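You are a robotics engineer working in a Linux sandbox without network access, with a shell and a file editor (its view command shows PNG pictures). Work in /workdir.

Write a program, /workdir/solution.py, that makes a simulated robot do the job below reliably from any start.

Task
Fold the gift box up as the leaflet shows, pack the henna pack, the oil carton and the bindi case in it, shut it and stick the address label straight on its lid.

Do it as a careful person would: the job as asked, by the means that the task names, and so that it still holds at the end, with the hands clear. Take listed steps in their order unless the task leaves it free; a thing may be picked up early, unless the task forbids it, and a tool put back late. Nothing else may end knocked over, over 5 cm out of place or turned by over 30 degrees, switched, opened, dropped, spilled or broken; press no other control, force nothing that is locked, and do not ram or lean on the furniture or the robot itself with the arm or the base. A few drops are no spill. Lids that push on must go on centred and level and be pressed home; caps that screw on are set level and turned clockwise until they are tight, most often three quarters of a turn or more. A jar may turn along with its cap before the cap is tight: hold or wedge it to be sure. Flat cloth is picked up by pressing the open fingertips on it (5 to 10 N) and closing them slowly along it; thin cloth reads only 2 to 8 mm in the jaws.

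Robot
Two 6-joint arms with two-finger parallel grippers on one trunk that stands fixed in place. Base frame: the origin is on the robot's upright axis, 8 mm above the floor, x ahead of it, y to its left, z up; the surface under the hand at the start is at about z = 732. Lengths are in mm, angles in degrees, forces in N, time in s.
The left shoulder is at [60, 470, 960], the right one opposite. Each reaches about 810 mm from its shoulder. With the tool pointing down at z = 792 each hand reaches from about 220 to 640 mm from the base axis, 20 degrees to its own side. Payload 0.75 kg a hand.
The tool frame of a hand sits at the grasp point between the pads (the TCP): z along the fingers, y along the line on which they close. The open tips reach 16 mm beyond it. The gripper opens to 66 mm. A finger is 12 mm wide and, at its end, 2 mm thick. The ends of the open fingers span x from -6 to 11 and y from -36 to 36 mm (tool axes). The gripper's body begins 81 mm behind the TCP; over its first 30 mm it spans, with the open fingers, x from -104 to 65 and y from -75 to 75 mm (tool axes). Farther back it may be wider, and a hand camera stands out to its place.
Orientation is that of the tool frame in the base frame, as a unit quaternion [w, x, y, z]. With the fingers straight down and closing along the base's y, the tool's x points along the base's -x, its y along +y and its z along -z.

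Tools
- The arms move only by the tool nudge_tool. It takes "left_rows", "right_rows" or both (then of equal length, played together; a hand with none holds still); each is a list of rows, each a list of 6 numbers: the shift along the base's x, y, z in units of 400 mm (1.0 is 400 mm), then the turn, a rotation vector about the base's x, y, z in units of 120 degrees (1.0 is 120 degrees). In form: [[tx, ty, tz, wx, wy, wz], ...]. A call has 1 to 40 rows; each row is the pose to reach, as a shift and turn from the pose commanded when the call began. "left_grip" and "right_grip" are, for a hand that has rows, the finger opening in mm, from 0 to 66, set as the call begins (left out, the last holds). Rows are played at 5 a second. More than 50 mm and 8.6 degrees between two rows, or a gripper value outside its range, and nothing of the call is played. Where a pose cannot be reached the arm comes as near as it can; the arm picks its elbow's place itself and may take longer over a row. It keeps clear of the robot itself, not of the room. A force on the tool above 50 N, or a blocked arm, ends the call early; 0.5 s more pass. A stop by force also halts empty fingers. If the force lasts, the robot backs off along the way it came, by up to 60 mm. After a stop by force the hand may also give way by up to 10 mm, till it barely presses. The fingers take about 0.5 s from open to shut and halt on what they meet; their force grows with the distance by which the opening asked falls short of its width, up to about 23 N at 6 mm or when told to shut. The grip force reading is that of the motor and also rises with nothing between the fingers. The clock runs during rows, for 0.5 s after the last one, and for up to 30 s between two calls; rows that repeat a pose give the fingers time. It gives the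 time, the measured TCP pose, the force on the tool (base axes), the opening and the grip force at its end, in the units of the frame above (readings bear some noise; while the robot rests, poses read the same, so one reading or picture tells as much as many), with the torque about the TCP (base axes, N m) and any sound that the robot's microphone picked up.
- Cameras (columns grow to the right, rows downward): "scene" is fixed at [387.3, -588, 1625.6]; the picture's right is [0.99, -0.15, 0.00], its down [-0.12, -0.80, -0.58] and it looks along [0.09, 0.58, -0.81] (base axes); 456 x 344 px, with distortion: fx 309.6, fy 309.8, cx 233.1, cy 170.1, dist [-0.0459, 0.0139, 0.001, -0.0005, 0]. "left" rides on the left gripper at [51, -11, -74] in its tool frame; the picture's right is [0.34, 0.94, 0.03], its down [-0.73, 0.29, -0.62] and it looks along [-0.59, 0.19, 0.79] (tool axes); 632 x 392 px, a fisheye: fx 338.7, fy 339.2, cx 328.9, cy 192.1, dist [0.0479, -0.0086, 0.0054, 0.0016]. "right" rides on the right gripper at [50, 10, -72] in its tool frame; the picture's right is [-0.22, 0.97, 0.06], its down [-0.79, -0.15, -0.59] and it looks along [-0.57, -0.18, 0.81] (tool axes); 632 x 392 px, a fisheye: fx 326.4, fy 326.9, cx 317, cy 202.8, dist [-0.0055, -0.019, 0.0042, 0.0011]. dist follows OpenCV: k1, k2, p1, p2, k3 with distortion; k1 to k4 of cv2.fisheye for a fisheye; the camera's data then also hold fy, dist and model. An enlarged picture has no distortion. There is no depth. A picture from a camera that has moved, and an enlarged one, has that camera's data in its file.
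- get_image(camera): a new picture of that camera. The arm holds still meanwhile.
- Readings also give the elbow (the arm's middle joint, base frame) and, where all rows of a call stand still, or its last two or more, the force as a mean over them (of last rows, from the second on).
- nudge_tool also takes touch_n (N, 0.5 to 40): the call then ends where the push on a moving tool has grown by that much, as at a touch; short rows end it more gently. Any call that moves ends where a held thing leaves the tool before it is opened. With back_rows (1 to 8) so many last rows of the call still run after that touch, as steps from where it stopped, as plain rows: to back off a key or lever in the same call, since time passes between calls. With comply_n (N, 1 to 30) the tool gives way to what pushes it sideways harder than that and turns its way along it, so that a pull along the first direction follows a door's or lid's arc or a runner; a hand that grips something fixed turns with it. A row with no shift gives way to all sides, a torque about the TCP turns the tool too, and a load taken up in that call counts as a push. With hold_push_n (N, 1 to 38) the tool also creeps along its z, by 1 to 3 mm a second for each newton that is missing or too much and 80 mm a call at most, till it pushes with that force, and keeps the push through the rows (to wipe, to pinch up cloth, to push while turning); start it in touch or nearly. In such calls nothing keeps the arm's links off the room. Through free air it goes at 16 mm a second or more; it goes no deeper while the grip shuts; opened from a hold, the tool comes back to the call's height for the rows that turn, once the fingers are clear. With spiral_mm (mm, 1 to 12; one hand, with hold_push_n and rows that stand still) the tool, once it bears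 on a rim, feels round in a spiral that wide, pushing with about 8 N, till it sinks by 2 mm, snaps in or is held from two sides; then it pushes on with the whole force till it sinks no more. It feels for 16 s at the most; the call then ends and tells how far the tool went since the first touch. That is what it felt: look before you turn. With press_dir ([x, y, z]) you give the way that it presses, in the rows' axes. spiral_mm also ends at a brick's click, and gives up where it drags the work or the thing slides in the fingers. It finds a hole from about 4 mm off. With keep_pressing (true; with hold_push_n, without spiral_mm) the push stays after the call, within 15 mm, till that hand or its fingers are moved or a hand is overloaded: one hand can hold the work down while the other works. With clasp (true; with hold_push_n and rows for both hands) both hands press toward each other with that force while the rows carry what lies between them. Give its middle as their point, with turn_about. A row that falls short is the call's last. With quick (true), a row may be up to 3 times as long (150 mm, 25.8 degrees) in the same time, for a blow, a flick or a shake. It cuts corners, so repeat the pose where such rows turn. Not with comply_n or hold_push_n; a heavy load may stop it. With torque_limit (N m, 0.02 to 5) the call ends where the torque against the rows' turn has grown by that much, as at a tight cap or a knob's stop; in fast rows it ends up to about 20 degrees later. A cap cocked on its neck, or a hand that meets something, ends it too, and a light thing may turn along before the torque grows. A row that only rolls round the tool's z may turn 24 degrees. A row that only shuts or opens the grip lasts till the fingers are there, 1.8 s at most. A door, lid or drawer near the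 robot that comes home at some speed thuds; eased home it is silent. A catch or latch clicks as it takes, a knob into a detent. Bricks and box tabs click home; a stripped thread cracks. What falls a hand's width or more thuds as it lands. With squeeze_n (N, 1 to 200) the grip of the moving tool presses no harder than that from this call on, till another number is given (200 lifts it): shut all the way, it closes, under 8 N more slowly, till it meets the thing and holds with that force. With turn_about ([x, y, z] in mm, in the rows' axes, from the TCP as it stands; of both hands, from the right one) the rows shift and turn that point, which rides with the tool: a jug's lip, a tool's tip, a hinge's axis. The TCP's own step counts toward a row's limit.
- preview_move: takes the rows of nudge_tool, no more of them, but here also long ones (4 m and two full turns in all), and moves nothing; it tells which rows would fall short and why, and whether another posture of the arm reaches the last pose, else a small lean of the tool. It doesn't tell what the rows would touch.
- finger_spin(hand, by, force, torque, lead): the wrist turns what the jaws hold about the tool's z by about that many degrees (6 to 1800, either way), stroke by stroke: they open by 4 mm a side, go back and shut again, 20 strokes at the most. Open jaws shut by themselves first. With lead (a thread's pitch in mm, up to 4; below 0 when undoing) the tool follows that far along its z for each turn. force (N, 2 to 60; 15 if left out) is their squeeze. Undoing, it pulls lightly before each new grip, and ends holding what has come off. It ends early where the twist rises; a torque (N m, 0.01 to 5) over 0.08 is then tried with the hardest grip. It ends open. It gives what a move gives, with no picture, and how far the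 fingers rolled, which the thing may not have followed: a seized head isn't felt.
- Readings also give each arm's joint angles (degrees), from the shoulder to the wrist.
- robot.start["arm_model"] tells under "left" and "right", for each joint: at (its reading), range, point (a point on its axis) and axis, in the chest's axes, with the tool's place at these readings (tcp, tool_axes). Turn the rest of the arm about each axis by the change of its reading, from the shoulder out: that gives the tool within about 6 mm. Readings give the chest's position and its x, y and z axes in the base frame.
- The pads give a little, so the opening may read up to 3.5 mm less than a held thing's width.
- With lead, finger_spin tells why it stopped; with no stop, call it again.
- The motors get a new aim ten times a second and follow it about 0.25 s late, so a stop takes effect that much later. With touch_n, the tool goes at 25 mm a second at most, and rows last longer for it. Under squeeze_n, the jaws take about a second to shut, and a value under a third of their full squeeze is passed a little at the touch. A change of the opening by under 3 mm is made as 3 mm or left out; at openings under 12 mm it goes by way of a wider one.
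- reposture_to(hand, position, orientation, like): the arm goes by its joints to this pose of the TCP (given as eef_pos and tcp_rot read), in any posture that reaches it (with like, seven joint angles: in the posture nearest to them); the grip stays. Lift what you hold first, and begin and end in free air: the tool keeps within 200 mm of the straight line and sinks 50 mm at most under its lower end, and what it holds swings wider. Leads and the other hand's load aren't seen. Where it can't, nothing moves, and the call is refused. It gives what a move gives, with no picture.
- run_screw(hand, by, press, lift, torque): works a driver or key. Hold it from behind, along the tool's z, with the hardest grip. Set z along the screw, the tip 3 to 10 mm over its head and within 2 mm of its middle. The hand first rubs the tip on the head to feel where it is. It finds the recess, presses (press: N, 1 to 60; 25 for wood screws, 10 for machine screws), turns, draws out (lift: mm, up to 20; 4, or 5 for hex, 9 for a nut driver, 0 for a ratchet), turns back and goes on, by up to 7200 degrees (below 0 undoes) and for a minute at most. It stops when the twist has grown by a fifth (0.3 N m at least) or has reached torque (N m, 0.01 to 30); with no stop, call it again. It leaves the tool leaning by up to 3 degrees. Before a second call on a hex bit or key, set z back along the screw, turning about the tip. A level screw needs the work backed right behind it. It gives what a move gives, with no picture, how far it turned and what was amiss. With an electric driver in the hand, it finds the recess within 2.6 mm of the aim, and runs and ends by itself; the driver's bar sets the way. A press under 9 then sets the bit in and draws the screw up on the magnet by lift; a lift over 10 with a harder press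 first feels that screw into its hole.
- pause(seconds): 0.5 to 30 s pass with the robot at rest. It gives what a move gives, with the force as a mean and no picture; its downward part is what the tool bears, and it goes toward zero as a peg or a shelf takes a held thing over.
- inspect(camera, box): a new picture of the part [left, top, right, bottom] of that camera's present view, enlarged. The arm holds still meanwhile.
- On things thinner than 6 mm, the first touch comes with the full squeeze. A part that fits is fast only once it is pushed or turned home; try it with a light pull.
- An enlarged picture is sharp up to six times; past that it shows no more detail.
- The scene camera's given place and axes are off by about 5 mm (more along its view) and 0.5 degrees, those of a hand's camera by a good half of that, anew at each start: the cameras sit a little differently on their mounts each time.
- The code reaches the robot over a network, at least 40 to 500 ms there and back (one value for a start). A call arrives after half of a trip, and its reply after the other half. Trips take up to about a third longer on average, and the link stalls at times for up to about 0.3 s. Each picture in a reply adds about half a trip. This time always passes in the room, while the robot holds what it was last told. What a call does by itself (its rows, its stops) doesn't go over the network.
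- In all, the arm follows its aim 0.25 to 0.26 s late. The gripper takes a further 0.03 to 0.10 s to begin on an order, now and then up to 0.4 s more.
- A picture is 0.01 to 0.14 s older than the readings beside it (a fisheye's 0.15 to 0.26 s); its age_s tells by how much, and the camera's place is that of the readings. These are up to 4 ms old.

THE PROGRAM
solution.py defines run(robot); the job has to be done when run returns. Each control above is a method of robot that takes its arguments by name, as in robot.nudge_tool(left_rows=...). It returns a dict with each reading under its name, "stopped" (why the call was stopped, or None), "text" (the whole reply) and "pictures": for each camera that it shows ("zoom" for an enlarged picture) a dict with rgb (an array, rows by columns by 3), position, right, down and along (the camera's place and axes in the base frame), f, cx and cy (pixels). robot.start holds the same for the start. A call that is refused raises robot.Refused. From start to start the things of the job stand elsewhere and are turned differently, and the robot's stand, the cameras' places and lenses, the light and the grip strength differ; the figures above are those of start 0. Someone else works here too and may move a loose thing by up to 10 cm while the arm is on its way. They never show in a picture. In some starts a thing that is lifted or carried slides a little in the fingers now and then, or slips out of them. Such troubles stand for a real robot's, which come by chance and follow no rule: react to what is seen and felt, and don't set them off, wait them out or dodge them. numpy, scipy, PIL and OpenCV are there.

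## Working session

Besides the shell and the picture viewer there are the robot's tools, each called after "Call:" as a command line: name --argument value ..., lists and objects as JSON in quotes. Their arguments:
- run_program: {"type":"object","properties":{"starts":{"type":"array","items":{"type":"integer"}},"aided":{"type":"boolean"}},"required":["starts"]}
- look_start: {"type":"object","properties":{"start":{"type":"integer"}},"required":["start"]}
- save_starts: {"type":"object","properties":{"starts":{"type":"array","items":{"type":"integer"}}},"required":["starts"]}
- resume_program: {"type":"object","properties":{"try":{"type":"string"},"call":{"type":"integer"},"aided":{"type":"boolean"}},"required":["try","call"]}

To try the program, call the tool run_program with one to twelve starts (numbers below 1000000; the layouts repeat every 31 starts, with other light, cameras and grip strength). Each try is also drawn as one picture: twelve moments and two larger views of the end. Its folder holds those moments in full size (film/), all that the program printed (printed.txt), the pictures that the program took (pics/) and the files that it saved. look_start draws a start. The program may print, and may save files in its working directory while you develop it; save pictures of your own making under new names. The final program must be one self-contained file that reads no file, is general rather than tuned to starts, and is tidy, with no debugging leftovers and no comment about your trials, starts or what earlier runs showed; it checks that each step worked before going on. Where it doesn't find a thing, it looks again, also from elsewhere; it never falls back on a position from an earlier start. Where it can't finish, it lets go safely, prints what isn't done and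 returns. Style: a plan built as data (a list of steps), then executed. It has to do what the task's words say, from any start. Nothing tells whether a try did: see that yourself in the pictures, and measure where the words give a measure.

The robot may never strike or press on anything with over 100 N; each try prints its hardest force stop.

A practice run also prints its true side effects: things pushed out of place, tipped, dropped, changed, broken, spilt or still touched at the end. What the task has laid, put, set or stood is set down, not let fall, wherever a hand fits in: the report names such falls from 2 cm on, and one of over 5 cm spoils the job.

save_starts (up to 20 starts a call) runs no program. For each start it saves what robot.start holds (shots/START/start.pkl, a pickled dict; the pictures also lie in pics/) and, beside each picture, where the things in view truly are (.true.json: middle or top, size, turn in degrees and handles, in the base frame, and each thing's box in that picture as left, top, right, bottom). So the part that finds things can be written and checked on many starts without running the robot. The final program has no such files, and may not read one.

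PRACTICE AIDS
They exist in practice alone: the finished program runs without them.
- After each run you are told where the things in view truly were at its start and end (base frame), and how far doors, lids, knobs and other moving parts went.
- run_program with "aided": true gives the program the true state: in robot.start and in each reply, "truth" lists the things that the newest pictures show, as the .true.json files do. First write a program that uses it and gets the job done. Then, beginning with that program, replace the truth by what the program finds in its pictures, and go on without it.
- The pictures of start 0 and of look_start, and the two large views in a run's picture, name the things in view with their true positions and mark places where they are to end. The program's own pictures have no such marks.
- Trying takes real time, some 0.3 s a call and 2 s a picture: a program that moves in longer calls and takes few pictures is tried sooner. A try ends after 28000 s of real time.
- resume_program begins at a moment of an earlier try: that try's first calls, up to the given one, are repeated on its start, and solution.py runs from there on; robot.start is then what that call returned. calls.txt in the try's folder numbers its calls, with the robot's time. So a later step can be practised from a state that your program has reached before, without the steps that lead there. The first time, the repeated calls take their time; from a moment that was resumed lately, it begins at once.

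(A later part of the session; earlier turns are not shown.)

```bash
cd /workdir && cat dev/full.py && wc -l src/* && ./S 081 | head -80
```

```text
FIRST,STOP=None,99
def tbox(): return true_box(Dev.truth,Dev.fresh,Dev.truth['gift box']['centre'][2]-1.5)
_survey=Job.survey
def _s(job,expected):
    q=Dev.quiet; Dev.quiet=True
    try: _survey(job,expected)
    finally:
        Dev.quiet=q
        if 'gift box' in Dev.truth:
            b,A=tbox(); b=compose(job.G,b)
            log('  seen',job.box[0][:2].round(),'%.1f'%yaw_of(job.box),'err',(job.box[0]-b[0])[:2].round(1),'%.1f'%(yaw_of(job.box)-yaw_of(b)),' '.join('%s %.0f/%.0f'%(SHORT[TNAME[k]],v,A.get(k,-99)) for k,v in job.angles.items() if k in TNAME and (k in expected or abs(v-A.get(k,v))>4)))
        else: log('  seen',job.box[0][:2].round(),'%.1f'%yaw_of(job.box),' '.join('%s %.0f'%(SHORT[TNAME[k]],v) for k,v in job.angles.items() if k in expected or k in('front','back','lid')))
Job.survey=_s
_find=Job.find
def _f(job,name):
    q=Dev.quiet; Dev.quiet=True
    try: b=_find(job,name)
    finally: Dev.quiet=q
    if name in Dev.truth:
        t=true_block(name); p=compose(job.G,t.pose); log('  found',name,'err',apply(invert(p),b.pose[0]).round(1),'%.1f'%wrap(yaw_of(b.pose)-yaw_of(p),180),(b.size-t.size).round(1))
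    return b
Job.find=_f
def experiment(job):
    plan=make_plan(job); Dev.quiet=not hasattr(job,'step')
    for i in range(getattr(job,'step',0) if FIRST is None else FIRST,min(STOP,len(plan))):
        job.step=i; checkpoint('s%d'%i); log('####',i,plan[i].title)
        try: carry_out(job,plan[i])
        except Failed as e:
            log('FAILED',i,traceback.format_exc()); print('FAILED',i,e)
            if job.box: snap('failed')
            return
        if i==0:
            Dev.quiet=False
            if Dev.truth: job.G=compose(job.box,invert(tbox()[0]))
    job.step=i+1; checkpoint('s%d'%(i+1)); snap('end'); job.rest(HANDS); print('OK')
  165 src/10_geometry.py
  188 src/20_motion.py
  190 src/30_vision.py
   40 src/35_model.py
  104 src/37_track.py
  101 src/38_things.py
   90 src/40_calibrate.py
   17 src/45_needs.py
  137 src/50_job.py
   95 src/52_look.py
   70 src/54_place.py
  256 src/56_fold.py
  199 src/60_pack.py
   70 src/65_label.py
   83 src/70_plan.py
 1805 total
== 081_start0 s15 call 329 t 690 cpu 30
CHECK FAILED make room to fold
CHECK FAILED roll in the left side wall
CHECK FAILED roll in the left side wall
CHECK FAILED roll in the left side wall
FAILED 15 Traceback (most recent call last):
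== 081_start1 s17 call 381 t 878 cpu 34
CHECK FAILED make room to fold
TypeError: 'NoneType' object is not iterable
== 081_start2 s17 call 381 t 815 cpu 34
TypeError: 'NoneType' object is not iterable
== 081_start6 s17 call 414 t 883 cpu 38
CHECK FAILED roll in the right side wall
TypeError: 'NoneType' object is not iterable
== 081_start9 s17 call 360 t 788 cpu 33
TypeError: 'NoneType' object is not iterable
== 081_start13 s17 call 379 t 823 cpu 35
TypeError: 'NoneType' object is not iterable
== 081_start16 s17 call 380 t 753 cpu 35
CHECK FAILED raise the right side wall
TypeError: 'NoneType' object is not iterable
== 081_start17 s17 call 403 t 850 cpu 36
CHECK FAILED make room to fold
CHECK FAILED make room to fold
TypeError: 'NoneType' object is not iterable
16:30
```

```bash
cd /workdir && cat src/20_motion.py src/50_job.py
```

```text
# ---------------------------------------------------------------- motion

# Boxes round the fingers, the rail, the camera, its mount and the wrist, in the fingertips' frame.
HAND_PARTS = np.array([((-19, -50, -40), (16, 50, 0)), ((-29, -61, -90), (27, 61, -40)), ((-38, -78, -120), (20, 78, -90)),
                       ((35, -30, -125), (65, 30, -86)), ((-110, -24, -155), (-40, 24, -110)), ((-32, -32, -245), (32, 32, -120))])
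BODY = np.array([(x, y, z) for y in range(-660, 661, 15)
                 for x, z in ((80, 888), (110, 888), (140, 888), (171, 888), (171, 860), (171, 830), (171, 800))], float)


def clearance(tip, points, load=0.0):
    """How far a hand, with a load of that length across its fingertips, keeps from the nearest of some points."""
    parts = np.concatenate([HAND_PARTS, [((-load / 2 - 5, -25, -30), (load / 2 + 5, 25, 20))]]) if load else HAND_PARTS
    points = apply(invert(tip), points)[:, None]
    return np.maximum(parts[:, 0] - points, points - parts[:, 1]).max(-1).min()


def finger_shapes(width):
    """Points round each finger, in the fingertips' frame."""
    ends = [[(x, y + width / 2, z) for x in xs for y in (-1, thick)] for xs, thick, z in (((-6, 11), 3, 1), ((-25, 19), 24, -55))]
    points = np.linspace(*ends, 5).reshape(-1, 3)
    return points, points * (1, -1, 1)


class Arm:
    """One arm: where its fingertips truly are, and what to command to get them somewhere."""

    SAG = vec(0, -0.15, -0.13, -0.55, -0.4, 0)
    FRICTION = vec(0.28, 0.7, 0.38, 0.1, 0.1, 0.3)
    COMPLIANCE = vec(0.6, 0.21, 0.26, 0.85, 0.5, 1.5)
    push = np.zeros(3)
    lead = np.zeros(6)
    trims = 12

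    def __init__(self, hand, reply):
        self.hand = hand
        self.offset, self.flex, self.shift = np.zeros(6), np.zeros(6), np.zeros(3)
        self.sag, self.friction = self.SAG.copy(), self.FRICTION.copy()
        self.heading = np.zeros(6)
        self.history = []
        self.read(reply)
        self.aim = self.q.copy()
        self.command = forward(hand, self.motor_angles(self.q, self.heading))[0], DOWN

    def read(self, reply):
        self.q = inverse(self.hand, read_pose(reply, self.hand))
        self.width = reply[self.hand + "_width"]

    def tip_at(self, q):
        p, r = forward(self.hand, q + self.offset + self.flex * gravity_load(self.hand, q))
        return p + self.shift + TCP_TO_TIP * r[:, 2], r

    @property
    def tip(self):
        return self.tip_at(self.q)

    @property
    def goal(self):
        return self.tip_at(self.aim)

    def joints_for(self, tip):
        q = inverse(self.hand, (tip[0] - self.shift - TCP_TO_TIP * tip[1][:, 2], tip[1])) - self.offset
        return q - self.flex * gravity_load(self.hand, q - self.flex * gravity_load(self.hand, q))

    def reaches(self, tip, margin=0.0):
        q = self.joints_for(tip)
        return bool(np.all(q > JOINT_LOW + margin) and np.all(q < JOINT_HIGH - margin))

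    def motor_angles(self, q, heading):
        return q + self.sag * gravity_load(self.hand, q) + self.friction * heading

    def rows_for(self, steps):
        """Rows that lead the joints by their sag, their friction and the push wanted at each pose."""
        origin, rows = self.command, []
        for tip, self.push in steps:
            q = self.joints_for(tip)
            _, points, axes = chain(self.hand, q)
            lead = self.COMPLIANCE * np.sum(np.cross(tip[0] - points, self.push) * axes, 1) / 1000
            self.heading = np.clip(self.heading + (q + lead - self.aim - self.lead) / 0.1, -1, 1)
            self.aim, self.lead = q, lead
            wanted = forward(self.hand, self.motor_angles(q, self.heading) + lead)
            stride = np.linalg.norm(wanted[0] - self.command[0]) / 48, np.linalg.norm(turn_of(wanted[1] @ self.command[1].T)) / 8.3
            self.command = blend(self.command, wanted, 1 / max(1, *stride))
            rows.append(np.r_[(self.command[0] - origin[0]) / 400, turn_of(self.command[1] @ origin[1].T) / 120].tolist())
        return rows

    def halt(self):
        """After a stop the robot commands the pose at which the arm stays where it is."""
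        self.command = forward(self.hand, self.q + 0.85 * self.sag * gravity_load(self.hand, self.q))
        self.aim, self.push, self.lead, self.heading, self.trims = self.q, np.zeros(3), np.zeros(6), np.zeros(6), 1

    def trim(self):
        """After a move through free air: correct the command's zero by the running mean of the misses."""
        implied = forward(self.hand, self.motor_angles(self.q, self.heading))
        self.trims = self.trims + 1 if np.linalg.norm(implied[0] - self.command[0]) < 6 else 1
        self.command = blend(self.command, implied, 1 / self.trims)

    def remember(self):
        self.history.append((self.command, self.q, self.heading, gravity_load(self.hand, self.q)))

    def learn_servo(self):
        """Fit sag, friction and the command's zero to the moves remembered in free air."""
        spread = np.r_[[6.0] * 3, [0.3] * 3, 0.001, 0.02, 0.02, 0.1, 0.1, 0.001, 0.3 * self.FRICTION]

        def misfit(x):
            errors = [inverse(self.hand, (p + x[:3], r @ matrix_of(x[3:6]))) - q
                      - (self.SAG + x[6:12]) * load - (self.FRICTION + x[12:]) * heading
                      for (p, r), q, heading, load in self.history]
            return np.r_[(np.array(errors) / vec(0.08, 0.2, 0.2, 0.2, 0.2, 0.2)).ravel(), x / spread]

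        x = least_squares(misfit, np.zeros(18), loss="soft_l1", max_nfev=8).x
        self.command = self.command[0] + x[:3], self.command[1] @ matrix_of(x[3:6])
        self.sag, self.friction = self.SAG + x[6:12], self.FRICTION + x[12:]
        self.history = []


class Rig:
    """Both arms and the cameras."""

    def __init__(self, robot):
        self.robot = robot
        self.reply = robot.start
        self.arms = {hand: Arm(hand, robot.start) for hand in HANDS}
        self.mounts = {hand: compose(invert(self.arms[hand].tip), camera_pose(robot.start["pictures"][hand]))
                       for hand in HANDS}
        self.given_mounts = dict(self.mounts)

    def spread(self, paths, speed):
        """Each hand's waypoints as one (pose, push) for each row."""
        tips = {hand: [(self.arms[hand].goal, self.arms[hand].push)] for hand in paths}
        for leg in range(max(len(path) for path in paths.values())):
            ends = {}
            for hand, path in paths.items():
                position, rotation, push = (*path[min(leg, len(path) - 1)], np.zeros(3))[:3]
                ends[hand] = *tips[hand][-1], (position, rotation), push
            count = max(max(np.linalg.norm(b[0] - a[0]) / min(speed / 5, 32), np.linalg.norm(g - f) / 5,
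                            np.linalg.norm(turn_of(b[1] @ a[1].T)) / min(speed / 10, 5.5)) for a, f, b, g in ends.values())
            count = max(1, int(np.ceil(count - 1e-3)))
            for hand, (a, f, b, g) in ends.items():
                tips[hand] += [(blend(a, b, t), f + t * (g - f)) for t in np.arange(1, count + 1) / count]
        return {hand: poses[1:] for hand, poses in tips.items()}

    def move(self, paths, speed=100.0, grips=None, dwell=0, **options):
        """Lead the fingertips through (position, rotation[, push]) at `speed` mm/s; two paths go in step.

        Returns all that the robot told meanwhile.
        """
        tips = {hand: poses + poses[-1:] * dwell for hand, poses in self.spread(paths, speed).items()}
        for hand, poses in tips.items():
            if not all(self.arms[hand].reaches(pose) for pose, _ in poses):
                raise Failed(f"the {hand} hand cannot reach along its path")
        heard = ""
        for first in range(0, len(next(iter(tips.values()))), 40):
            call = {hand + "_rows": self.arms[hand].rows_for(poses[first:first + 40]) for hand, poses in tips.items()}
            call.update({hand + "_grip": float(width) for hand, width in (grips or {}).items() if first == 0})
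            heard += self.play(dict(call, **options))
            if self.reply["stopped"]:
                rest = {hand: [(*arm.goal, arm.push)] for hand, arm in self.arms.items()}
                for arm in self.arms.values():
                    arm.halt()
                if "left the tool" not in self.reply["stopped"]:
                    raise Failed("a hand ran into something")
                row = first + int(re.search(r"\d+", self.reply["stopped"]).group())
                rest.update({hand: [(*pose, push) for pose, push in poses[min(row, len(poses)) - 1:]] for hand, poses in tips.items()})
                return heard + self.move(rest, speed, grips, **options)
        return heard

    def play(self, call):
        self.reply = self.robot.nudge_tool(**call)
        for arm in self.arms.values():
            arm.read(self.reply)
        if "out of reach" in self.reply["text"]:
            raise Failed("a pose was out of reach")
        return self.reply["text"]

    def grip(self, hand, width, **options):
        self.move({hand: [(*self.arms[hand].goal, self.arms[hand].push)]}, grips={hand: width}, dwell=3, **options)
        return self.arms[hand].width

    def look(self, camera):
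        picture = self.robot.get_image(camera=camera)["pictures"][camera]
        pose = compose(self.arms[camera].tip, self.mounts[camera]) if camera in HANDS else camera_pose(picture)
        view = View(picture, pose)
        for arm in self.arms.values():
            for finger in finger_shapes(arm.width):
                view.hide(apply(arm.tip, finger))
        return view


# ---------------------------------------------------------------- moves in the box's frame

MIRROR = {"left": np.eye(3), "right": np.diag([1.0, -1, 1])}
NO_PUSH = (0, 0, 0)
GRASP_HEIGHT = 5.0
GENTLE_GRIP = 9.0
KEPT_SHARE = 0.6  # of the angle at which a crease was held
LID_MIDDLE, LID_HEIGHT = 2.0, 52.5


def attitude(back=0.0, out=0.0, roll=0.0):
    """A left hand that leans toward the box's front and to its own side.

    At roll 0 it closes along y, at roll -90 along x with its camera on the outer side.
    """
    return matrix_of([-out, -back, 0]) @ rz(roll) @ DOWN


def at(point, rotation, finger=(0, 0, 0), push=NO_PUSH):
    """The waypoint that puts a spot on the fingertips at a point, pushing there."""
    return vec(*point) - rotation @ vec(*finger), rotation, vec(*push)


def nearer_hand(pose):
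    return "left" if pose[0][1] > 0 else "right"


def each(hands):
    return (hands,) if hands in HANDS else hands


def sweep(first, last, step=10.0):
    return np.linspace(first, last, int(np.ceil(abs(last - first) / step)) + 1)


class Hinge:
    """A crease through a point; its panel points one way when flat and another when folded square."""

    def __init__(self, point, flat, square=(0, 0, 1)):
        self.point, self.flat, self.square = vec(*point), vec(*flat), vec(*square)

    def along(self, angle):
        return self.flat * cos(angle) + self.square * sin(angle)

    def onward(self, angle):
        return self.along(angle + 90)

    def behind(self, angle, radius, depth=CARD / 2):
        return self.point + radius * self.along(angle) - depth * self.onward(angle)


class Job:
    """The robot at work. Waypoints are written for the left hand and mirrored for the right one."""

    def __init__(self, rig):
        self.rig, self.arms = rig, rig.arms
        self.box = self.first_place = None
        self.angles = dict.fromkeys(PANELS, 0.0)
        self.things = {}
        self.clicked = set()
        self.slides, self.clings = 0, False

    @property
    def near(self):
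        return nearer_hand(self.box)

    def placed(self, hand, waypoint, frame=None):
        m, frame, (position, rotation, push) = MIRROR[hand], frame or self.box, waypoint
        return *compose(frame, (m @ position, m @ rotation @ m)), frame[1] @ m @ push

    def move(self, hands, path, speed=100.0, grip=None, dwell=0, frame=None, **options):
        """Follow waypoints. A hand that holds the box down braces it against the other hand's push."""
        paths = {hand: [self.placed(hand, waypoint, frame) for waypoint in path] for hand in each(hands)}
        grips = None if grip is None else dict.fromkeys(paths, grip)
        for hand, arm in self.arms.items():
            if hand not in paths and arm.push[2] < -20:
                paths[hand] = [(*arm.goal, vec(*-0.7 * push[:2], arm.push[2])) for _, _, push in paths[OTHER[hand]]]
        return self.rig.move(paths, speed, grips, dwell, **options)

    def unplaced(self, hand, pose, frame=None):
        m, (position, rotation) = MIRROR[hand], compose(invert(frame or self.box), pose)
        return m @ position, m @ rotation @ m

    def where(self, hand, finger=(0, 0, 0)):
        return apply(self.unplaced(hand, self.arms[hand].tip), finger)

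    def wait(self, seconds):
        self.rig.robot.pause(seconds=seconds)

    def rise(self, hand, height):
        position, rotation = self.unplaced(hand, self.arms[hand].goal)
        if position[2] < height:
            self.move(hand, [at(position, rotation), at((*position[:2], height), rotation)], 120)

    def stand_by(self, hand, roll=-90):
        self.rise(hand, 75)
        self.move(hand, [at((-15, 175, 125), attitude(10, 20, roll))], 150)
        self.arms[hand].trim()

    def is_free(self, hand, tip):
        return self.arms[hand].reaches(tip, 4) and clearance(tip, BODY) > 13

    def can_follow(self, hand, path, frame=None):
        return all(self.is_free(hand, self.placed(hand, waypoint, frame)[:2]) for waypoint in path)

    def obstacles(self):
        """Points on the robot's body and on the box."""
        poses = panel_poses(self.angles).values()
        return np.vstack([BODY] + [apply(compose(self.box, pose), points[::2]) for pose, (points, _) in zip(poses, Edges.RIMS)])

    def travel(self, hand, target, height, grip=None, load=0.0):
        """Go by the joints from above where the hand is to above a pose, over whatever is in the way."""
        arm, top, obstacles = self.arms[hand], self.box[0][2] + height, self.obstacles()
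        ends = [arm.joints_for((vec(*position[:2], max(position[2], top)), rotation)) for position, rotation in (arm.goal, target[:2])]
        path = [arm.tip_at(q) for q in np.linspace(*ends, int(np.abs(ends[1] - ends[0]).max() / 5) + 2)]
        for position, rotation in path:
            position[2] = max(position[2], top)
            while clearance((position, rotation), obstacles, load) < 10:
                position[2] += 10
        for (position, rotation), z in zip(path, ndi.maximum_filter1d([position[2] for position, _ in path], 3)):
            if arm.reaches((vec(*position[:2], z), rotation), 1):
                position[2] = z
        self.rig.move({hand: path}, 160, None if grip is None else {hand: grip})

    def rest(self, hands):
        for hand in each(hands):
            self.travel(hand, rest_pose(hand), 110)

    def draw_back(self):
        """Let go, and take each hand out of the work along its fingers."""
        for hand, arm in self.arms.items():
            position, rotation = arm.tip
            for distance, grips in ((3, None), (4, {hand: min(66, arm.width + 20)}), (45, None)):
                pose = position - distance * rotation[:, 2], rotation
                if arm.reaches(pose):
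                    self.rig.move({hand: [pose]}, 60, grips, 1, squeeze_n=200)
```

```bash
cd /workdir && cat src/52_look.py src/54_place.py src/56_fold.py
```

```text
    # ------------------------------------------------------------ looking

    def calibrate(self):
        """Learn both arms' errors and the table's height from pictures of the flat blank."""
        rig = self.rig
        blank = find_blank(rig)
        rig.move({hand: [rest_pose(hand)] for hand in HANDS}, 160)
        shots = {hand: survey_blank(rig, hand, blank) for hand in HANDS}
        if min(map(len, shots.values())) < 7:
            raise Failed("too few pictures show the flat box")
        blank, misses = solve_calibration(rig, shots, blank)
        log("calibration", [len(s) for s in shots.values()], misses.round(1), blank[0], yaw_of(blank))  # DEV
        if np.sum(misses > 1.8) > 3:
            raise Failed("the pictures of the flat box disagree")
        for arm in self.arms.values():
            arm.learn_servo()
        self.box = self.first_place = blank

    def look_round(self, hand, target, distance):
        """Pictures of a place, each from as new a direction as the arm allows."""
        arm, obstacles, choices, rays = self.arms[hand], self.obstacles(), [], [vec(0, 0, 1)]
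        bearing = atan2(*(target - shoulder(hand))[1::-1])
        for lean, tilt, roll in itertools.product(range(-30, 50, 15), range(-30, 31, 15), (-110, -70, -30, 10, 50, 90)):
            tip = viewpoint(self.rig, hand, target, rz(bearing) @ ry(lean) @ rx(tilt) @ rz(roll * SIDE[hand]) @ DOWN, distance)
            q, ray = arm.joints_for(tip), unit(target - compose(tip, self.rig.mounts[hand])[0])
            if (ray[2] < -0.72 and tip[0][2] > self.box[0][2] + 105 and abs(q[3]) < 80
                    and arm.reaches(tip, 9) and clearance(tip, obstacles) > 30):
                choices.append((tip, q, ray))
        while choices:
            merits = [min(45, *(acos(ray @ other) for other in rays)) - 0.3 * acos(-ray[2]) - 0.06 * np.abs(q - arm.q).sum()
                      for _, q, ray in choices]
            tip, _, ray = choices.pop(int(np.argmax(merits)))
            rays.append(ray)
            self.travel(hand, tip, 105, grip=66)
            self.rig.move({hand: [tip]})
            yield self.rig.look(hand)

    def overview(self, hand, y):
        """Two pictures of the table on a hand's own side."""
        self.rest(hand)
        views = []
        for x, lean in ((250, 22), (380, 8)):
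            self.rig.move({hand: [(vec(x, y * SIDE[hand], 1030), rz(-20 * SIDE[hand]) @ ry(lean) @ DOWN)]}, 160, {hand: 66}, 1)
            views.append(self.rig.look(hand))
        return views

    def likely_places(self, hand, name):
        """Where a thing was last seen, where a gift shows on the board, then where pictures from above suggest it."""
        if name in self.things:
            yield self.things.pop(name).pose[0]
        size, bottom = USUAL_SIZES[name], self.box[0][2] + {BOARD: 0, LABEL: FEEDER_HEIGHT}.get(name, USUAL_SIZES[BOARD][2])
        if name not in (BOARD, LABEL):
            board = self.things[BOARD].pose[0]
            yield search_block(itertools.islice(self.look_round(hand, board, 270), 3), name, size, bottom, board, 120).pose[0]
        for y in (340, 220, 430):
            yield search_block(self.overview(hand, y), name, size, bottom, (430, (y - 40) * SIDE[hand]), 280).pose[0]

    def find(self, name):
        hand = "right" if name == LABEL else "left"
        for place in self.likely_places(hand, name):
            views = []
            for view in itertools.islice(self.look_round(hand, place, 300 if name == BOARD else 210), 3):
                views.append(view)
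                block = len(views) > 1 and match_block(views, name, self.box[0][2], place)
                if block:
                    self.things[name] = block
                    return block
        raise Failed(f"the {name} is nowhere to be seen")

    def survey(self, expected):
        """Learn the box's place and its panels' angles from both sides and from the front; gives the pictures."""
        ranges = {name: (0, 110) if name in expected else (angle - 10, angle + 10) for name, angle in self.angles.items()
                  if name in expected or (name in ("front", "back", "lid") and self.angles["back"] > 30)}
        angles = dict(self.angles, **expected)
        for hand in sorted(HANDS, key=lambda hand: -self.where(hand)[2]):
            self.stand_by(hand)
        self.rig.move({hand: [arm.goal] for hand, arm in self.arms.items()}, grips=dict.fromkeys(HANDS, 66), dwell=1)
        views = [self.rig.look(hand) for hand in HANDS]
        for hand in (self.near, OTHER[self.near]):
            self.move(hand, [at((-60, 45, 150), attitude(18, 5, -25))], 150, dwell=1)
            views.append(self.rig.look(hand))
            self.stand_by(hand)
            box, seen = track_box(views, self.box if len(views) == 3 else search_box(views, self.box, angles), angles, ranges)
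            evidence = agreement(views, box, seen)
            log('  survey', len(views), '%.0f of %d' % (evidence.sum(), np.count_nonzero(evidence)))  # DEV
            if evidence.sum() > 0.35 * np.count_nonzero(evidence):
                self.box, self.angles = box, seen
                return views
        raise Failed("the box does not look as it should")

    def stands(self, expected, slack):
        """Whether panels are seen at the angles expected."""
        self.survey(expected)
        return all(abs(self.angles[name] - angle) <= slack for name, angle in expected.items())

    # ------------------------------------------------------------ making room

    def room(self, pose, low, high):
        """How far two sets of points in the box's frame keep from the gift board and from the label feeder."""
        board, feeder = self.things[BOARD], compose(self.things[LABEL].pose, (vec(32, 0, 0), np.eye(3)))
        return min((np.abs(apply(compose(invert(other), pose), points)) - half)[:, :2].max(1).min()
                   for other, half, points in ((board.pose, board.size / 2 + BOARD_RIM, low), (feeder, vec(71, 60, 0), high)))

    def better_place(self, needs):
        """A clearly better place for the box than its present one, or None. A blank that is hard to slide gets more leeway."""
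        low, high = (np.vstack([edge_points(outline, 10)[0] * share for share in (0.6, 1)]) for outline in (needs.low, needs.high))
        footing = [(x, y, 0) for x, y in needs.footing]
        inland = np.array([rz(slant)[:, 0] for slant in sweep(-TABLE_SLANT, TABLE_SLANT, 1)]).T
        table_edges = (apply(self.first_place, edge_points(OUTLINE, 5)[0]) @ inland).min(0)

        def cost(pose):
            (x, y, _), yaw, hand = pose[0], yaw_of(pose), needs.hand or nearer_hand(pose)
            stretch = np.linalg.norm(apply(pose, MIRROR[hand] @ needs.wrist) - shoulder(hand))
            overhang = (table_edges - apply(pose, footing) @ inland).max()
            faults = ((needs.xs[0] - x, 2.5), (x - needs.xs[1], 0.4), (needs.ys[0] - y, 1.5), (y - needs.ys[1], 1.5), (abs(y), 0.05),
                      (abs(yaw), 0.5), (abs(yaw + 2) - 6, 3), (stretch - 565, 1.5), (overhang - 3, 2.5), (14 - self.room(pose, low, high), 3))
            return sum(weight * max(0, fault) for fault, weight in faults)

        best = min(((vec(x, y, self.box[0][2]), rz(yaw)) for x in range(339, 406, 6) for y in range(-100, 101, 5) for yaw in (-12, -8, -4, 0, 4)),
                   key=lambda pose: cost(pose) + 0.1 * abs(pose[0][0] - 375))
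        log('  place', best[0], round(yaw_of(best)), 'cost %.0f now %.0f' % (cost(best), cost(self.box)))  # DEV
        return best if cost(best) + 16 + (0 if self.clicked else 2 * self.slides ** 2) < cost(self.box) else None

    def make_room(self, needs):
        self.survey({})
        start, place = self.box, self.better_place(needs)
        if place:
            (self.drag_box if self.clicked else self.slide_blank)(place)
            self.survey({})
            self.clings |= apart(start, self.box) < 0.35 * apart(start, place)

    def drag_box(self, place):
        """Draw the box to a place by a finished side wall."""
        hand = nearer_hand(blend(self.box, place, 0.5)) if "left" in self.clicked else "right"
        waypoint = self.take_wall(hand, 31)
        self.move(hand, [waypoint], 50, dwell=1, frame=place)
        self.box = place
        self.free_wall(hand)

    def slide_blank(self, place):
        """Slide the flat blank by the roomiest way: under the fingertips or, if it clings to the table, by two notches."""
        start, rim = self.box, edge_points(OUTLINE, 8)[0]
        corners = [blend(start, place, 0.5)] + [(vec(a[0][0], b[0][1], a[0][2]), turned[1])
                                                for a, b in ((start, place), (place, start)) for turned in (start, place)]
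        ways = [[blend(a, b, t) for a, b in ((start, corner), (corner, place)) for t in (0.25, 0.5, 0.75, 1)] for corner in corners]
        way = max(ways, key=lambda way: min(8, *(self.room(pose, rim, rim) for pose in way)))

        def spot(hand, pose, point, force):
            """The hand leans so that the arm stays stretched: a folded arm digs its fingertips in as they slide."""
            point, r, _ = self.placed(hand, at(point, attitude(roll=70)), pose)
            ray = (point - shoulder(hand)) * (1, 1, 0)
            r = matrix_of(np.interp(np.linalg.norm(ray), (510, 650, 730), (8, -29, -44)) * np.cross(UP, unit(ray))) @ r
            return at(point - min(r[2] @ (x, y, 0) for x in (-5, 10) for y in (-2, 2)) * UP, r, push=-force * UP)

        def both(spots, speed, **options):
            self.rig.move({hand: [spot(hand, *values) for values in spots] for hand in HANDS}, speed, **options)

        landing, seat, force = (vec(109, 104, 0), vec(105.5, 88, 0), 5) if self.clings else (vec(30, 125, CARD), vec(30, 125, CARD), 8)
        both([(start, landing + z * UP, 0) for z in (105, 9)], 150, grips=dict.fromkeys(HANDS, 0))
        both([(start, landing, 0), (start, landing, force), (start, seat, force)], 30)
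        both([(pose, seat, force) for pose in way] + [(place, seat, share * force) for share in (1, 0.8, 0.6, 0.4, 0.2, 0)], 45)
        both([(place, seat + z * UP, 0) for z in (5, 72)], 100)
        self.slides += 1
        self.box = place

    # ------------------------------------------------------------ folding

    def pin(self, hand, x, y, spread, lean, force=30.0):
        """Hold the box down with the spread fingertips."""
        r, edge = attitude(0, lean, -90), (10, 0, 0)
        self.rise(hand, 40)
        self.move(hand, [at((x, y, z), r, edge) for z in (90, CARD + 9)], 150, grip=spread)
        self.move(hand, [at((x, y, CARD), r, edge, down * UP) for down in (0, -force)], 30)

    def pry(self, hand, hinge, radius, inward, r, finger, angle, preloads, effort):
        """Start a flat panel's fold by the friction of one fingertip on its cut edge."""
        edge, inward = hinge.behind(0, radius), vec(*inward)
        for gap, height in ((4, 90), (1, 12)):
            outside = edge - gap * inward
            self.move(hand, [at(outside + z * UP, r, finger) for z in (height, 8)], 150, grip=66)
            self.move(hand, [at(outside, r, finger), at(outside, r, finger, -6 * UP)], 25)
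            if self.where(hand, finger)[2] > edge[2] - 4.5:
                break
        else:
            raise Failed("the fingertip found no table beside the card")
        edge[2] = self.where(hand, finger)[2]
        for _ in range(4):
            self.move(hand, [at(edge, r, finger, share * preloads[0] * inward - down * UP)
                             for share, down in ((0, 6), (0.5, 7), (1, 6), (1, 5), (1, 4), (1, 3))], 15)
            given = (self.where(hand, finger) - edge) @ inward
            log('  set', self.where(hand, finger) - edge)  # DEV
            if given < 0.5:
                break
            edge = edge + (given + 0.5) * inward
        hinge.point += edge - hinge.behind(0, radius)
        axis, path = np.cross(hinge.flat, hinge.square), [at(edge, r, finger, preloads[0] * inward - down * UP) for down in (2, 1)]
        for share in np.linspace(0, 1, int(angle / 2.5)):
            a = angle * (0.3 * share + 0.7 * share ** 2)
            preload = np.interp(a, (0.42 * angle, angle), preloads) * matrix_of(a * axis) @ inward
            path.append(at(hinge.behind(a, radius), r, finger, preload + effort * np.tanh(a / 15) * hinge.onward(a)))
        self.move(hand, path, 80, dwell=6)
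        log('  miss', self.where(hand, finger) - hinge.behind(angle, radius))  # DEV

    def raise_front(self):
        hand = self.near
        self.pin(OTHER[hand], 29, 10, 40, 45)
        hinge, r, finger = Hinge((-51.6, 29, CARD / 2), (-1, 0, 0)), attitude(9, 16, -90), (10, -33, 0)
        self.pry(hand, hinge, 52.1, (1, 0, 0), r, finger, 66, (17, 12), 4.5)
        self.move(hand, [at(hinge.behind(50, 54), r, finger), at(hinge.behind(45, 66), r, finger)], 60)

    def crease_front(self):
        """Bend the front wall well past upright and hold it there, so that it springs back to about square."""
        hand, hinge, finger = self.near, Hinge((-51.6, 32, CARD / 2), (-1, 0, 0)), (8, -33, 0)
        self.pin(OTHER[hand], 45, 70, 66, 45)
        lean = np.clip((self.box[0][0] - 342) / 2, 4, 14)
        r = attitude(lean, 5, -90)
        self.move(hand, [at((-105, 32, 90), attitude(4, 5, -90), finger), at(hinge.behind(30, 70), r, finger)], 150, grip=66)
        path = [at(hinge.behind(a, 44), attitude(max(0, lean - a / 8), min(22, 5 + a / 4), -90), finger, min(4.5, a / 15) * hinge.onward(a))
                for a in sweep(15, 140)]
        self.move(hand, [at(hinge.behind(10, 62), r, finger)] + path, 60)
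        self.wait(10)
        r = attitude(0, 22, -90)
        self.move(hand, [at(hinge.behind(a, 46), r, finger, max(0, a - 100) / 10 * hinge.onward(a)) for a in sweep(125, 60)]
                  + [at((-80, 45, 80), r, finger)], 80)

    def raise_back(self):
        """Raise the back wall by the flap's side edge: pry it off the table, then wrap the pad round that edge."""
        hand, hinge, inward = self.near, Hinge((51.6, 72, CARD / 2), (1, 0, 0)), vec(0, -1, 0)
        tip, pad, radius = (10, 33, 0), (2, 33, -13), 163

        def wrapped(angle, wrap_angle, slant):
            along, onward = hinge.along(min(angle, 90)), hinge.onward(min(angle, 90))
            y = -inward * cos(wrap_angle) - onward * sin(wrap_angle)
            z = -along * cos(slant) - (onward * cos(wrap_angle) - inward * sin(wrap_angle)) * sin(slant)
            return np.column_stack([np.cross(y, z), y, z])

        def spot(a):
            wrap_angle, slant, preload = (np.interp(a, (7, 30, 60, 75, 90, 118), values) for values in
                                          ((14, 25, 42, 58, 75, 80), (113, 90, 58, 46, 36, 34), (5, 4, 3, 2, 2, 1.5)))
            return at(hinge.behind(a, radius), wrapped(a, wrap_angle, slant), pad, preload * inward + 1.3 * hinge.onward(a))

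        self.pin(OTHER[hand], 14, 10, 60, 45, force=34)
        r = wrapped(0, 8, 120)
        self.pry(hand, hinge, radius, inward, r, tip, 38, (7, 6), 1.3)
        self.move(hand, [at(hinge.behind(30, radius) - 8 * inward, r, tip), at(spot(7)[0] - 8 * inward, spot(7)[1])])
        self.pin(OTHER[hand], -9, 70, 26, 52, force=34)
        self.move(hand, [spot(7)], 25)
        self.move(hand, [spot(a) for a in sweep(15, 118, 8)], 80)
        self.wait(8)
        hinge, r = Hinge((51.6, 58, CARD / 2), (1, 0, 0)), attitude(0, 32, -90)
        self.move(hand, [at(hinge.behind(a, 156), r, (10, 33, 0)) for a in sweep(110, 48)]
                  + [at(hinge.behind(48, 156) + (0, 100, 0), r, (10, 33, 0))], 120)

    def crease_back(self):
        hand, hinge, r = self.near, Hinge((51.6, 58, CARD / 2), (1, 0, 0)), attitude(0, 32, -90)
        self.pin(OTHER[hand], -8, 152, 26, 30)
        finger, first = (10, 25, 0), self.angles["back"] - 14
        self.move(hand, [at(hinge.behind(first, 156) + (0, y, 0), r, finger) for y in (110, 0)], 150, grip=50)
        self.move(hand, [at(hinge.behind(a, 156), r, finger, 1.3 * hinge.onward(a)) for a in sweep(first, 147)], 90)
        self.wait(10)
        self.move(hand, [at(hinge.behind(a, 156), r, finger) for a in sweep(135, 72)] + [at((75, 130, 200), r)], 120)

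    def fold_ears(self, hand):
        """Turn in the two ears of a side, and crease them together with the open fingers."""
        self.pin(OTHER[hand], 0, 110, 60, 38)
        for wall in ("back", "front"):
            if self.angles[f"{hand} {wall} ear"] < 45:
                self.turn_ear(hand, wall)
        r = attitude(0, 52, -90)
        self.move(hand, [at((0, 150, 35), r)], 120, grip=58, dwell=1)
        self.move(hand, [at((0, y, z), r, push=(0, -push, 0)) for y, z, push in ((125, 21, 0), (92, 20, 3))], 50)
        self.move(hand, [at((0, 48, 18), r, push=(0, -5, 0))], 40, grip=66)
        self.wait(11)
        self.move(hand, [at((0, 90, 22), r), at((0, 120, 26), r), at((0, 160, 80), r)], 80)

    def turn_ear(self, hand, wall):
        """The fingertips spiral inward and upward, so that their friction lifts the ear off the side strip."""
        upright, angle = Hinge((51.6, 85, CARD / 2), (1, 0, 0)), self.angles[wall]
        m = vec(1 if wall == "back" else -1, 1, 1)

        def spot(a, effort=0.0, shift=(0, 0, 0)):
            hinge = Hinge(m * upright.behind(angle, np.interp(a, (0, 55), (12, 20)), 0), (0, 1, 0), m * upright.onward(angle))
            r = attitude(0, np.interp(a, (45, 115), (35, 55) if wall == "back" else (28, 40)), -90)
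            return at(hinge.behind(a, np.interp(a, (-32, 0, 55), (42, 38, 31)), 5) + shift, r, push=effort * hinge.onward(a))

        self.move(hand, [spot(-32, shift=(0, y, z)) for y, z in ((35, 35), (0, 7))], 150, grip=0)
        self.move(hand, [spot(-15)] + [spot(a, effort=1.7) for a in sweep(0, 115, 15)], 70, dwell=5)
        self.move(hand, [spot(85), spot(85, shift=(0, 65, 20))], 120)

    def land_on_ears(self):
        """Lay the flanks of the left hand's open fingers on the two left ears."""
        r, flank = attitude(0, 72, -90), (14.3, 0, -32)
        self.move("left", [at((-15, 115, 90), r, flank), at((0, 93, 65), r, flank)], 120, grip=40)
        self.move("left", [at((2, 91, 63), r, flank)], grip=62, dwell=2)
        self.move("left", [at((2, 90, 53), r, flank), at((2, 90, 51), r, flank, -18 * UP)], 25)

    def draw_ears(self, last):
        """Draw the front and back walls upright by closing the fingers that lie on their ears."""
        r, flank = attitude(0, 72, -90), (14.3, 0, -32)
        for width in sweep(62, last, 11)[1:]:
            self.move("left", [at((2, 89, 49), r, flank, -18 * UP)], 25, grip=width, dwell=1)

    def square_walls(self):
        self.land_on_ears()
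        self.draw_ears(35)
        self.wait(3)

    def raise_side(self, hand):
        """Tip the box onto its back edge, set a pad under the side strip's end, put the box down and swing the strip up."""
        holder, hinge, pivot = OTHER[hand], Hinge((-25, 88.3, CARD / 2), (0, 1, 0)), vec(51.6, 0, 0)
        r, tip, pad = attitude(5, 16, -166), (2, -33, 0), (2, -33, -13)
        hold = self.take_wall(holder, 20 if holder in self.clicked else 35)
        self.move(holder, [at(*compose((pivot - ry(a) @ pivot, ry(a)), hold[:2])) for a in (5, 10, 15)], 30)
        self.move(hand, [at(hinge.behind(9, 120) + z * UP, r, pad) for z in (70, 0)], 150, grip=66)
        self.move(hand, [at(hinge.behind(9, 110), r, pad, -2.5 * hinge.along(9))], 25, dwell=1)
        self.press_down(holder, hold)
        self.move(hand, [at(hinge.behind(a, 109), r, pad, 1.2 * hinge.onward(a) - max(0, 4 - a / 20) * hinge.along(a))
                         for a in sweep(11, 96, 8)], 80)
        self.wait(4)
        self.move(hand, [at(hinge.behind(a, 116), r, tip) for a in sweep(85, 60)] + [at((-22, 170, 125), r, tip)], 120)
        self.free_wall(holder)

    def roll_right_side(self):
        self.land_on_ears()
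        self.stand_side("right")
        self.draw_ears(45 if self.angles["right outer"] < 80 else 50)
        self.roll_side("right")
        self.pinch_side("right")

    def roll_left_side(self):
        self.press_down("right", self.take_wall("right", 12))
        self.stand_side("left")
        self.roll_side("left")
        self.free_wall("right")
        self.stand_by("right")
        self.pinch_side("left")

    def hooked(self, side):
        """Whether a side strip's end is already bent over."""
        return self.angles[side + " top"] + self.angles[side + " inner"] > 70

    def side_locked(self, side):
        """Whether a side wall was heard to click and is seen to stand."""
        square = {f"{side} {name}": 90 for name in ("outer", "top", "inner")}
        if side not in self.clicked:
            self.survey(square)
            return False
        self.angles.update(square, **{f"{side} {wall} ear": 90 for wall in ("front", "back")}, front=89, back=89)
        return self.stands({side + " outer": 90}, 8)

    def take_wall(self, hand, height):
        """Pinch the hand's side wall if that is finished, or else the front wall."""
        if hand in self.clicked:
            self.stand_by(hand, -160)
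            points, r = [(-3, 85, z) for z in (72, height)], attitude(14, 0, -180)
        else:
            hinge, angle = Hinge((-51.6, 42, CARD / 2), (-1, 0, 0)), self.angles["front"]
            points, r = [hinge.behind(angle, z, 0) for z in (72, height)], ry(angle - 90) @ attitude(0, 38, -90)
        self.move(hand, [at(points[0], r)], 120, grip=26)
        self.move(hand, [at(points[1], r)], 80)
        self.rig.grip(hand, 0)
        return at(points[1], r)

    def press_down(self, hand, hold):
        position, r, _ = hold
        self.move(hand, [hold] + [at(position - 3 * UP, r, push=down * UP) for down in (0, -21)], 30)

    def free_wall(self, hand):
        self.rig.move({hand: [(*self.arms[hand].tip, -5 * UP)]})
        self.rig.grip(hand, 38)
        self.rise(hand, 75)

    def stand_side(self, hand):
        """Push a raised, straight side strip upright with the back of the inner finger, and open the fingers."""
        if self.hooked(hand):
            return
        r, outer = attitude(14, 12, -180), Hinge((-3, 88.3, CARD / 2), (0, 1, 0))
        self.move(hand, [at((-3, 192, 125), r), at(outer.behind(30, 122), r)], 150, grip=0)
        self.move(hand, [at(outer.behind(a, np.interp(a, (36, 72), (104, 102)), 5), r) for a in sweep(36, 72)], 60)
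        self.move(hand, [at(outer.behind(88, 98, 5), r, (0, 26, 0))], 25, grip=52, dwell=1)

    def roll_side(self, hand):
        """Roll the strip's end over the ears and get the wall between the fingers."""
        if self.hooked(hand):
            r, pad, outer = attitude(11, 20, -172), (0, -33, -9), Hinge((-3, 88.3, CARD / 2), (0, 1, 0))
            self.move(hand, [at((-3, 148, z), r, pad) for z in (95, 44)], 150, grip=66)
            self.move(hand, [at(outer.behind(a, 53), r, pad, 2.5 * outer.onward(a)) for a in sweep(52, 88)], 60)
        else:
            r, finger, top = attitude(14, 12, -180), (0, 26, 0), Hinge((-3, 85, 56), (0, 0, 1), (0, -1, 0))
            self.move(hand, [at(top.behind(a, 42 - a / 30, 3), r, finger, 2 * top.onward(min(a, 90))) for a in sweep(0, 120)], 60)
        for width, z, out in ((42, 32, 9), (36, 24, 6)):
            self.move(hand, [at((-3, 90.5, z), attitude(14, out, -180), (0, -width / 2, 0), -2 * UP)], 25, grip=width)

    def pinch_side(self, hand):
        """Pinch the wall at its foot, leaning inward so that the closing finger lifts the tab over the floor.

        Then rock the hand inward from new grips, which draws the inner wall down till its tab clicks.
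        """
        def pinch(lean, push=0.0):
            return at((-3, 85, 12), attitude(14, lean, -180), push=-push * UP)

        inward = next((lean for lean in range(-10, -3) if self.arms[hand].reaches(self.placed(hand, pinch(lean))[:2], 1)), -3)
        self.move(hand, [at((-3, 90.5, 11), attitude(14, 0, -180), (0, -18, 0), -2 * UP)], 25)
        heard = ""
        for lean, width in ((max(-6, inward), 30), (max(-8, inward), 26), (inward, 26)):
            self.move(hand, [at((-3, 91, 11.5), attitude(14, lean, -180), (0, -width / 2, 0))], 25, grip=width, dwell=1)
            heard += self.move(hand, [pinch(lean)], 25, grip=0, dwell=5)
            if self.arms[hand].width < 10.5:
                break
        for outward in (3, 5, 6, 6):
            if "click" in heard:
                break
            self.rig.grip(hand, 15)
            self.move(hand, [pinch(outward)], 60, dwell=1)
            self.rig.grip(hand, 0)
            heard += self.move(hand, [pinch(outward, 10)] + [pinch(inward, push) for push in (20, 20, 20, 5)], 30)
        self.rig.grip(hand, 30)
        self.move(hand, [at((-3, 85, 66), attitude(14, -4, -180))], 80)
        if "click" in heard:
            self.clicked.add(hand)
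```

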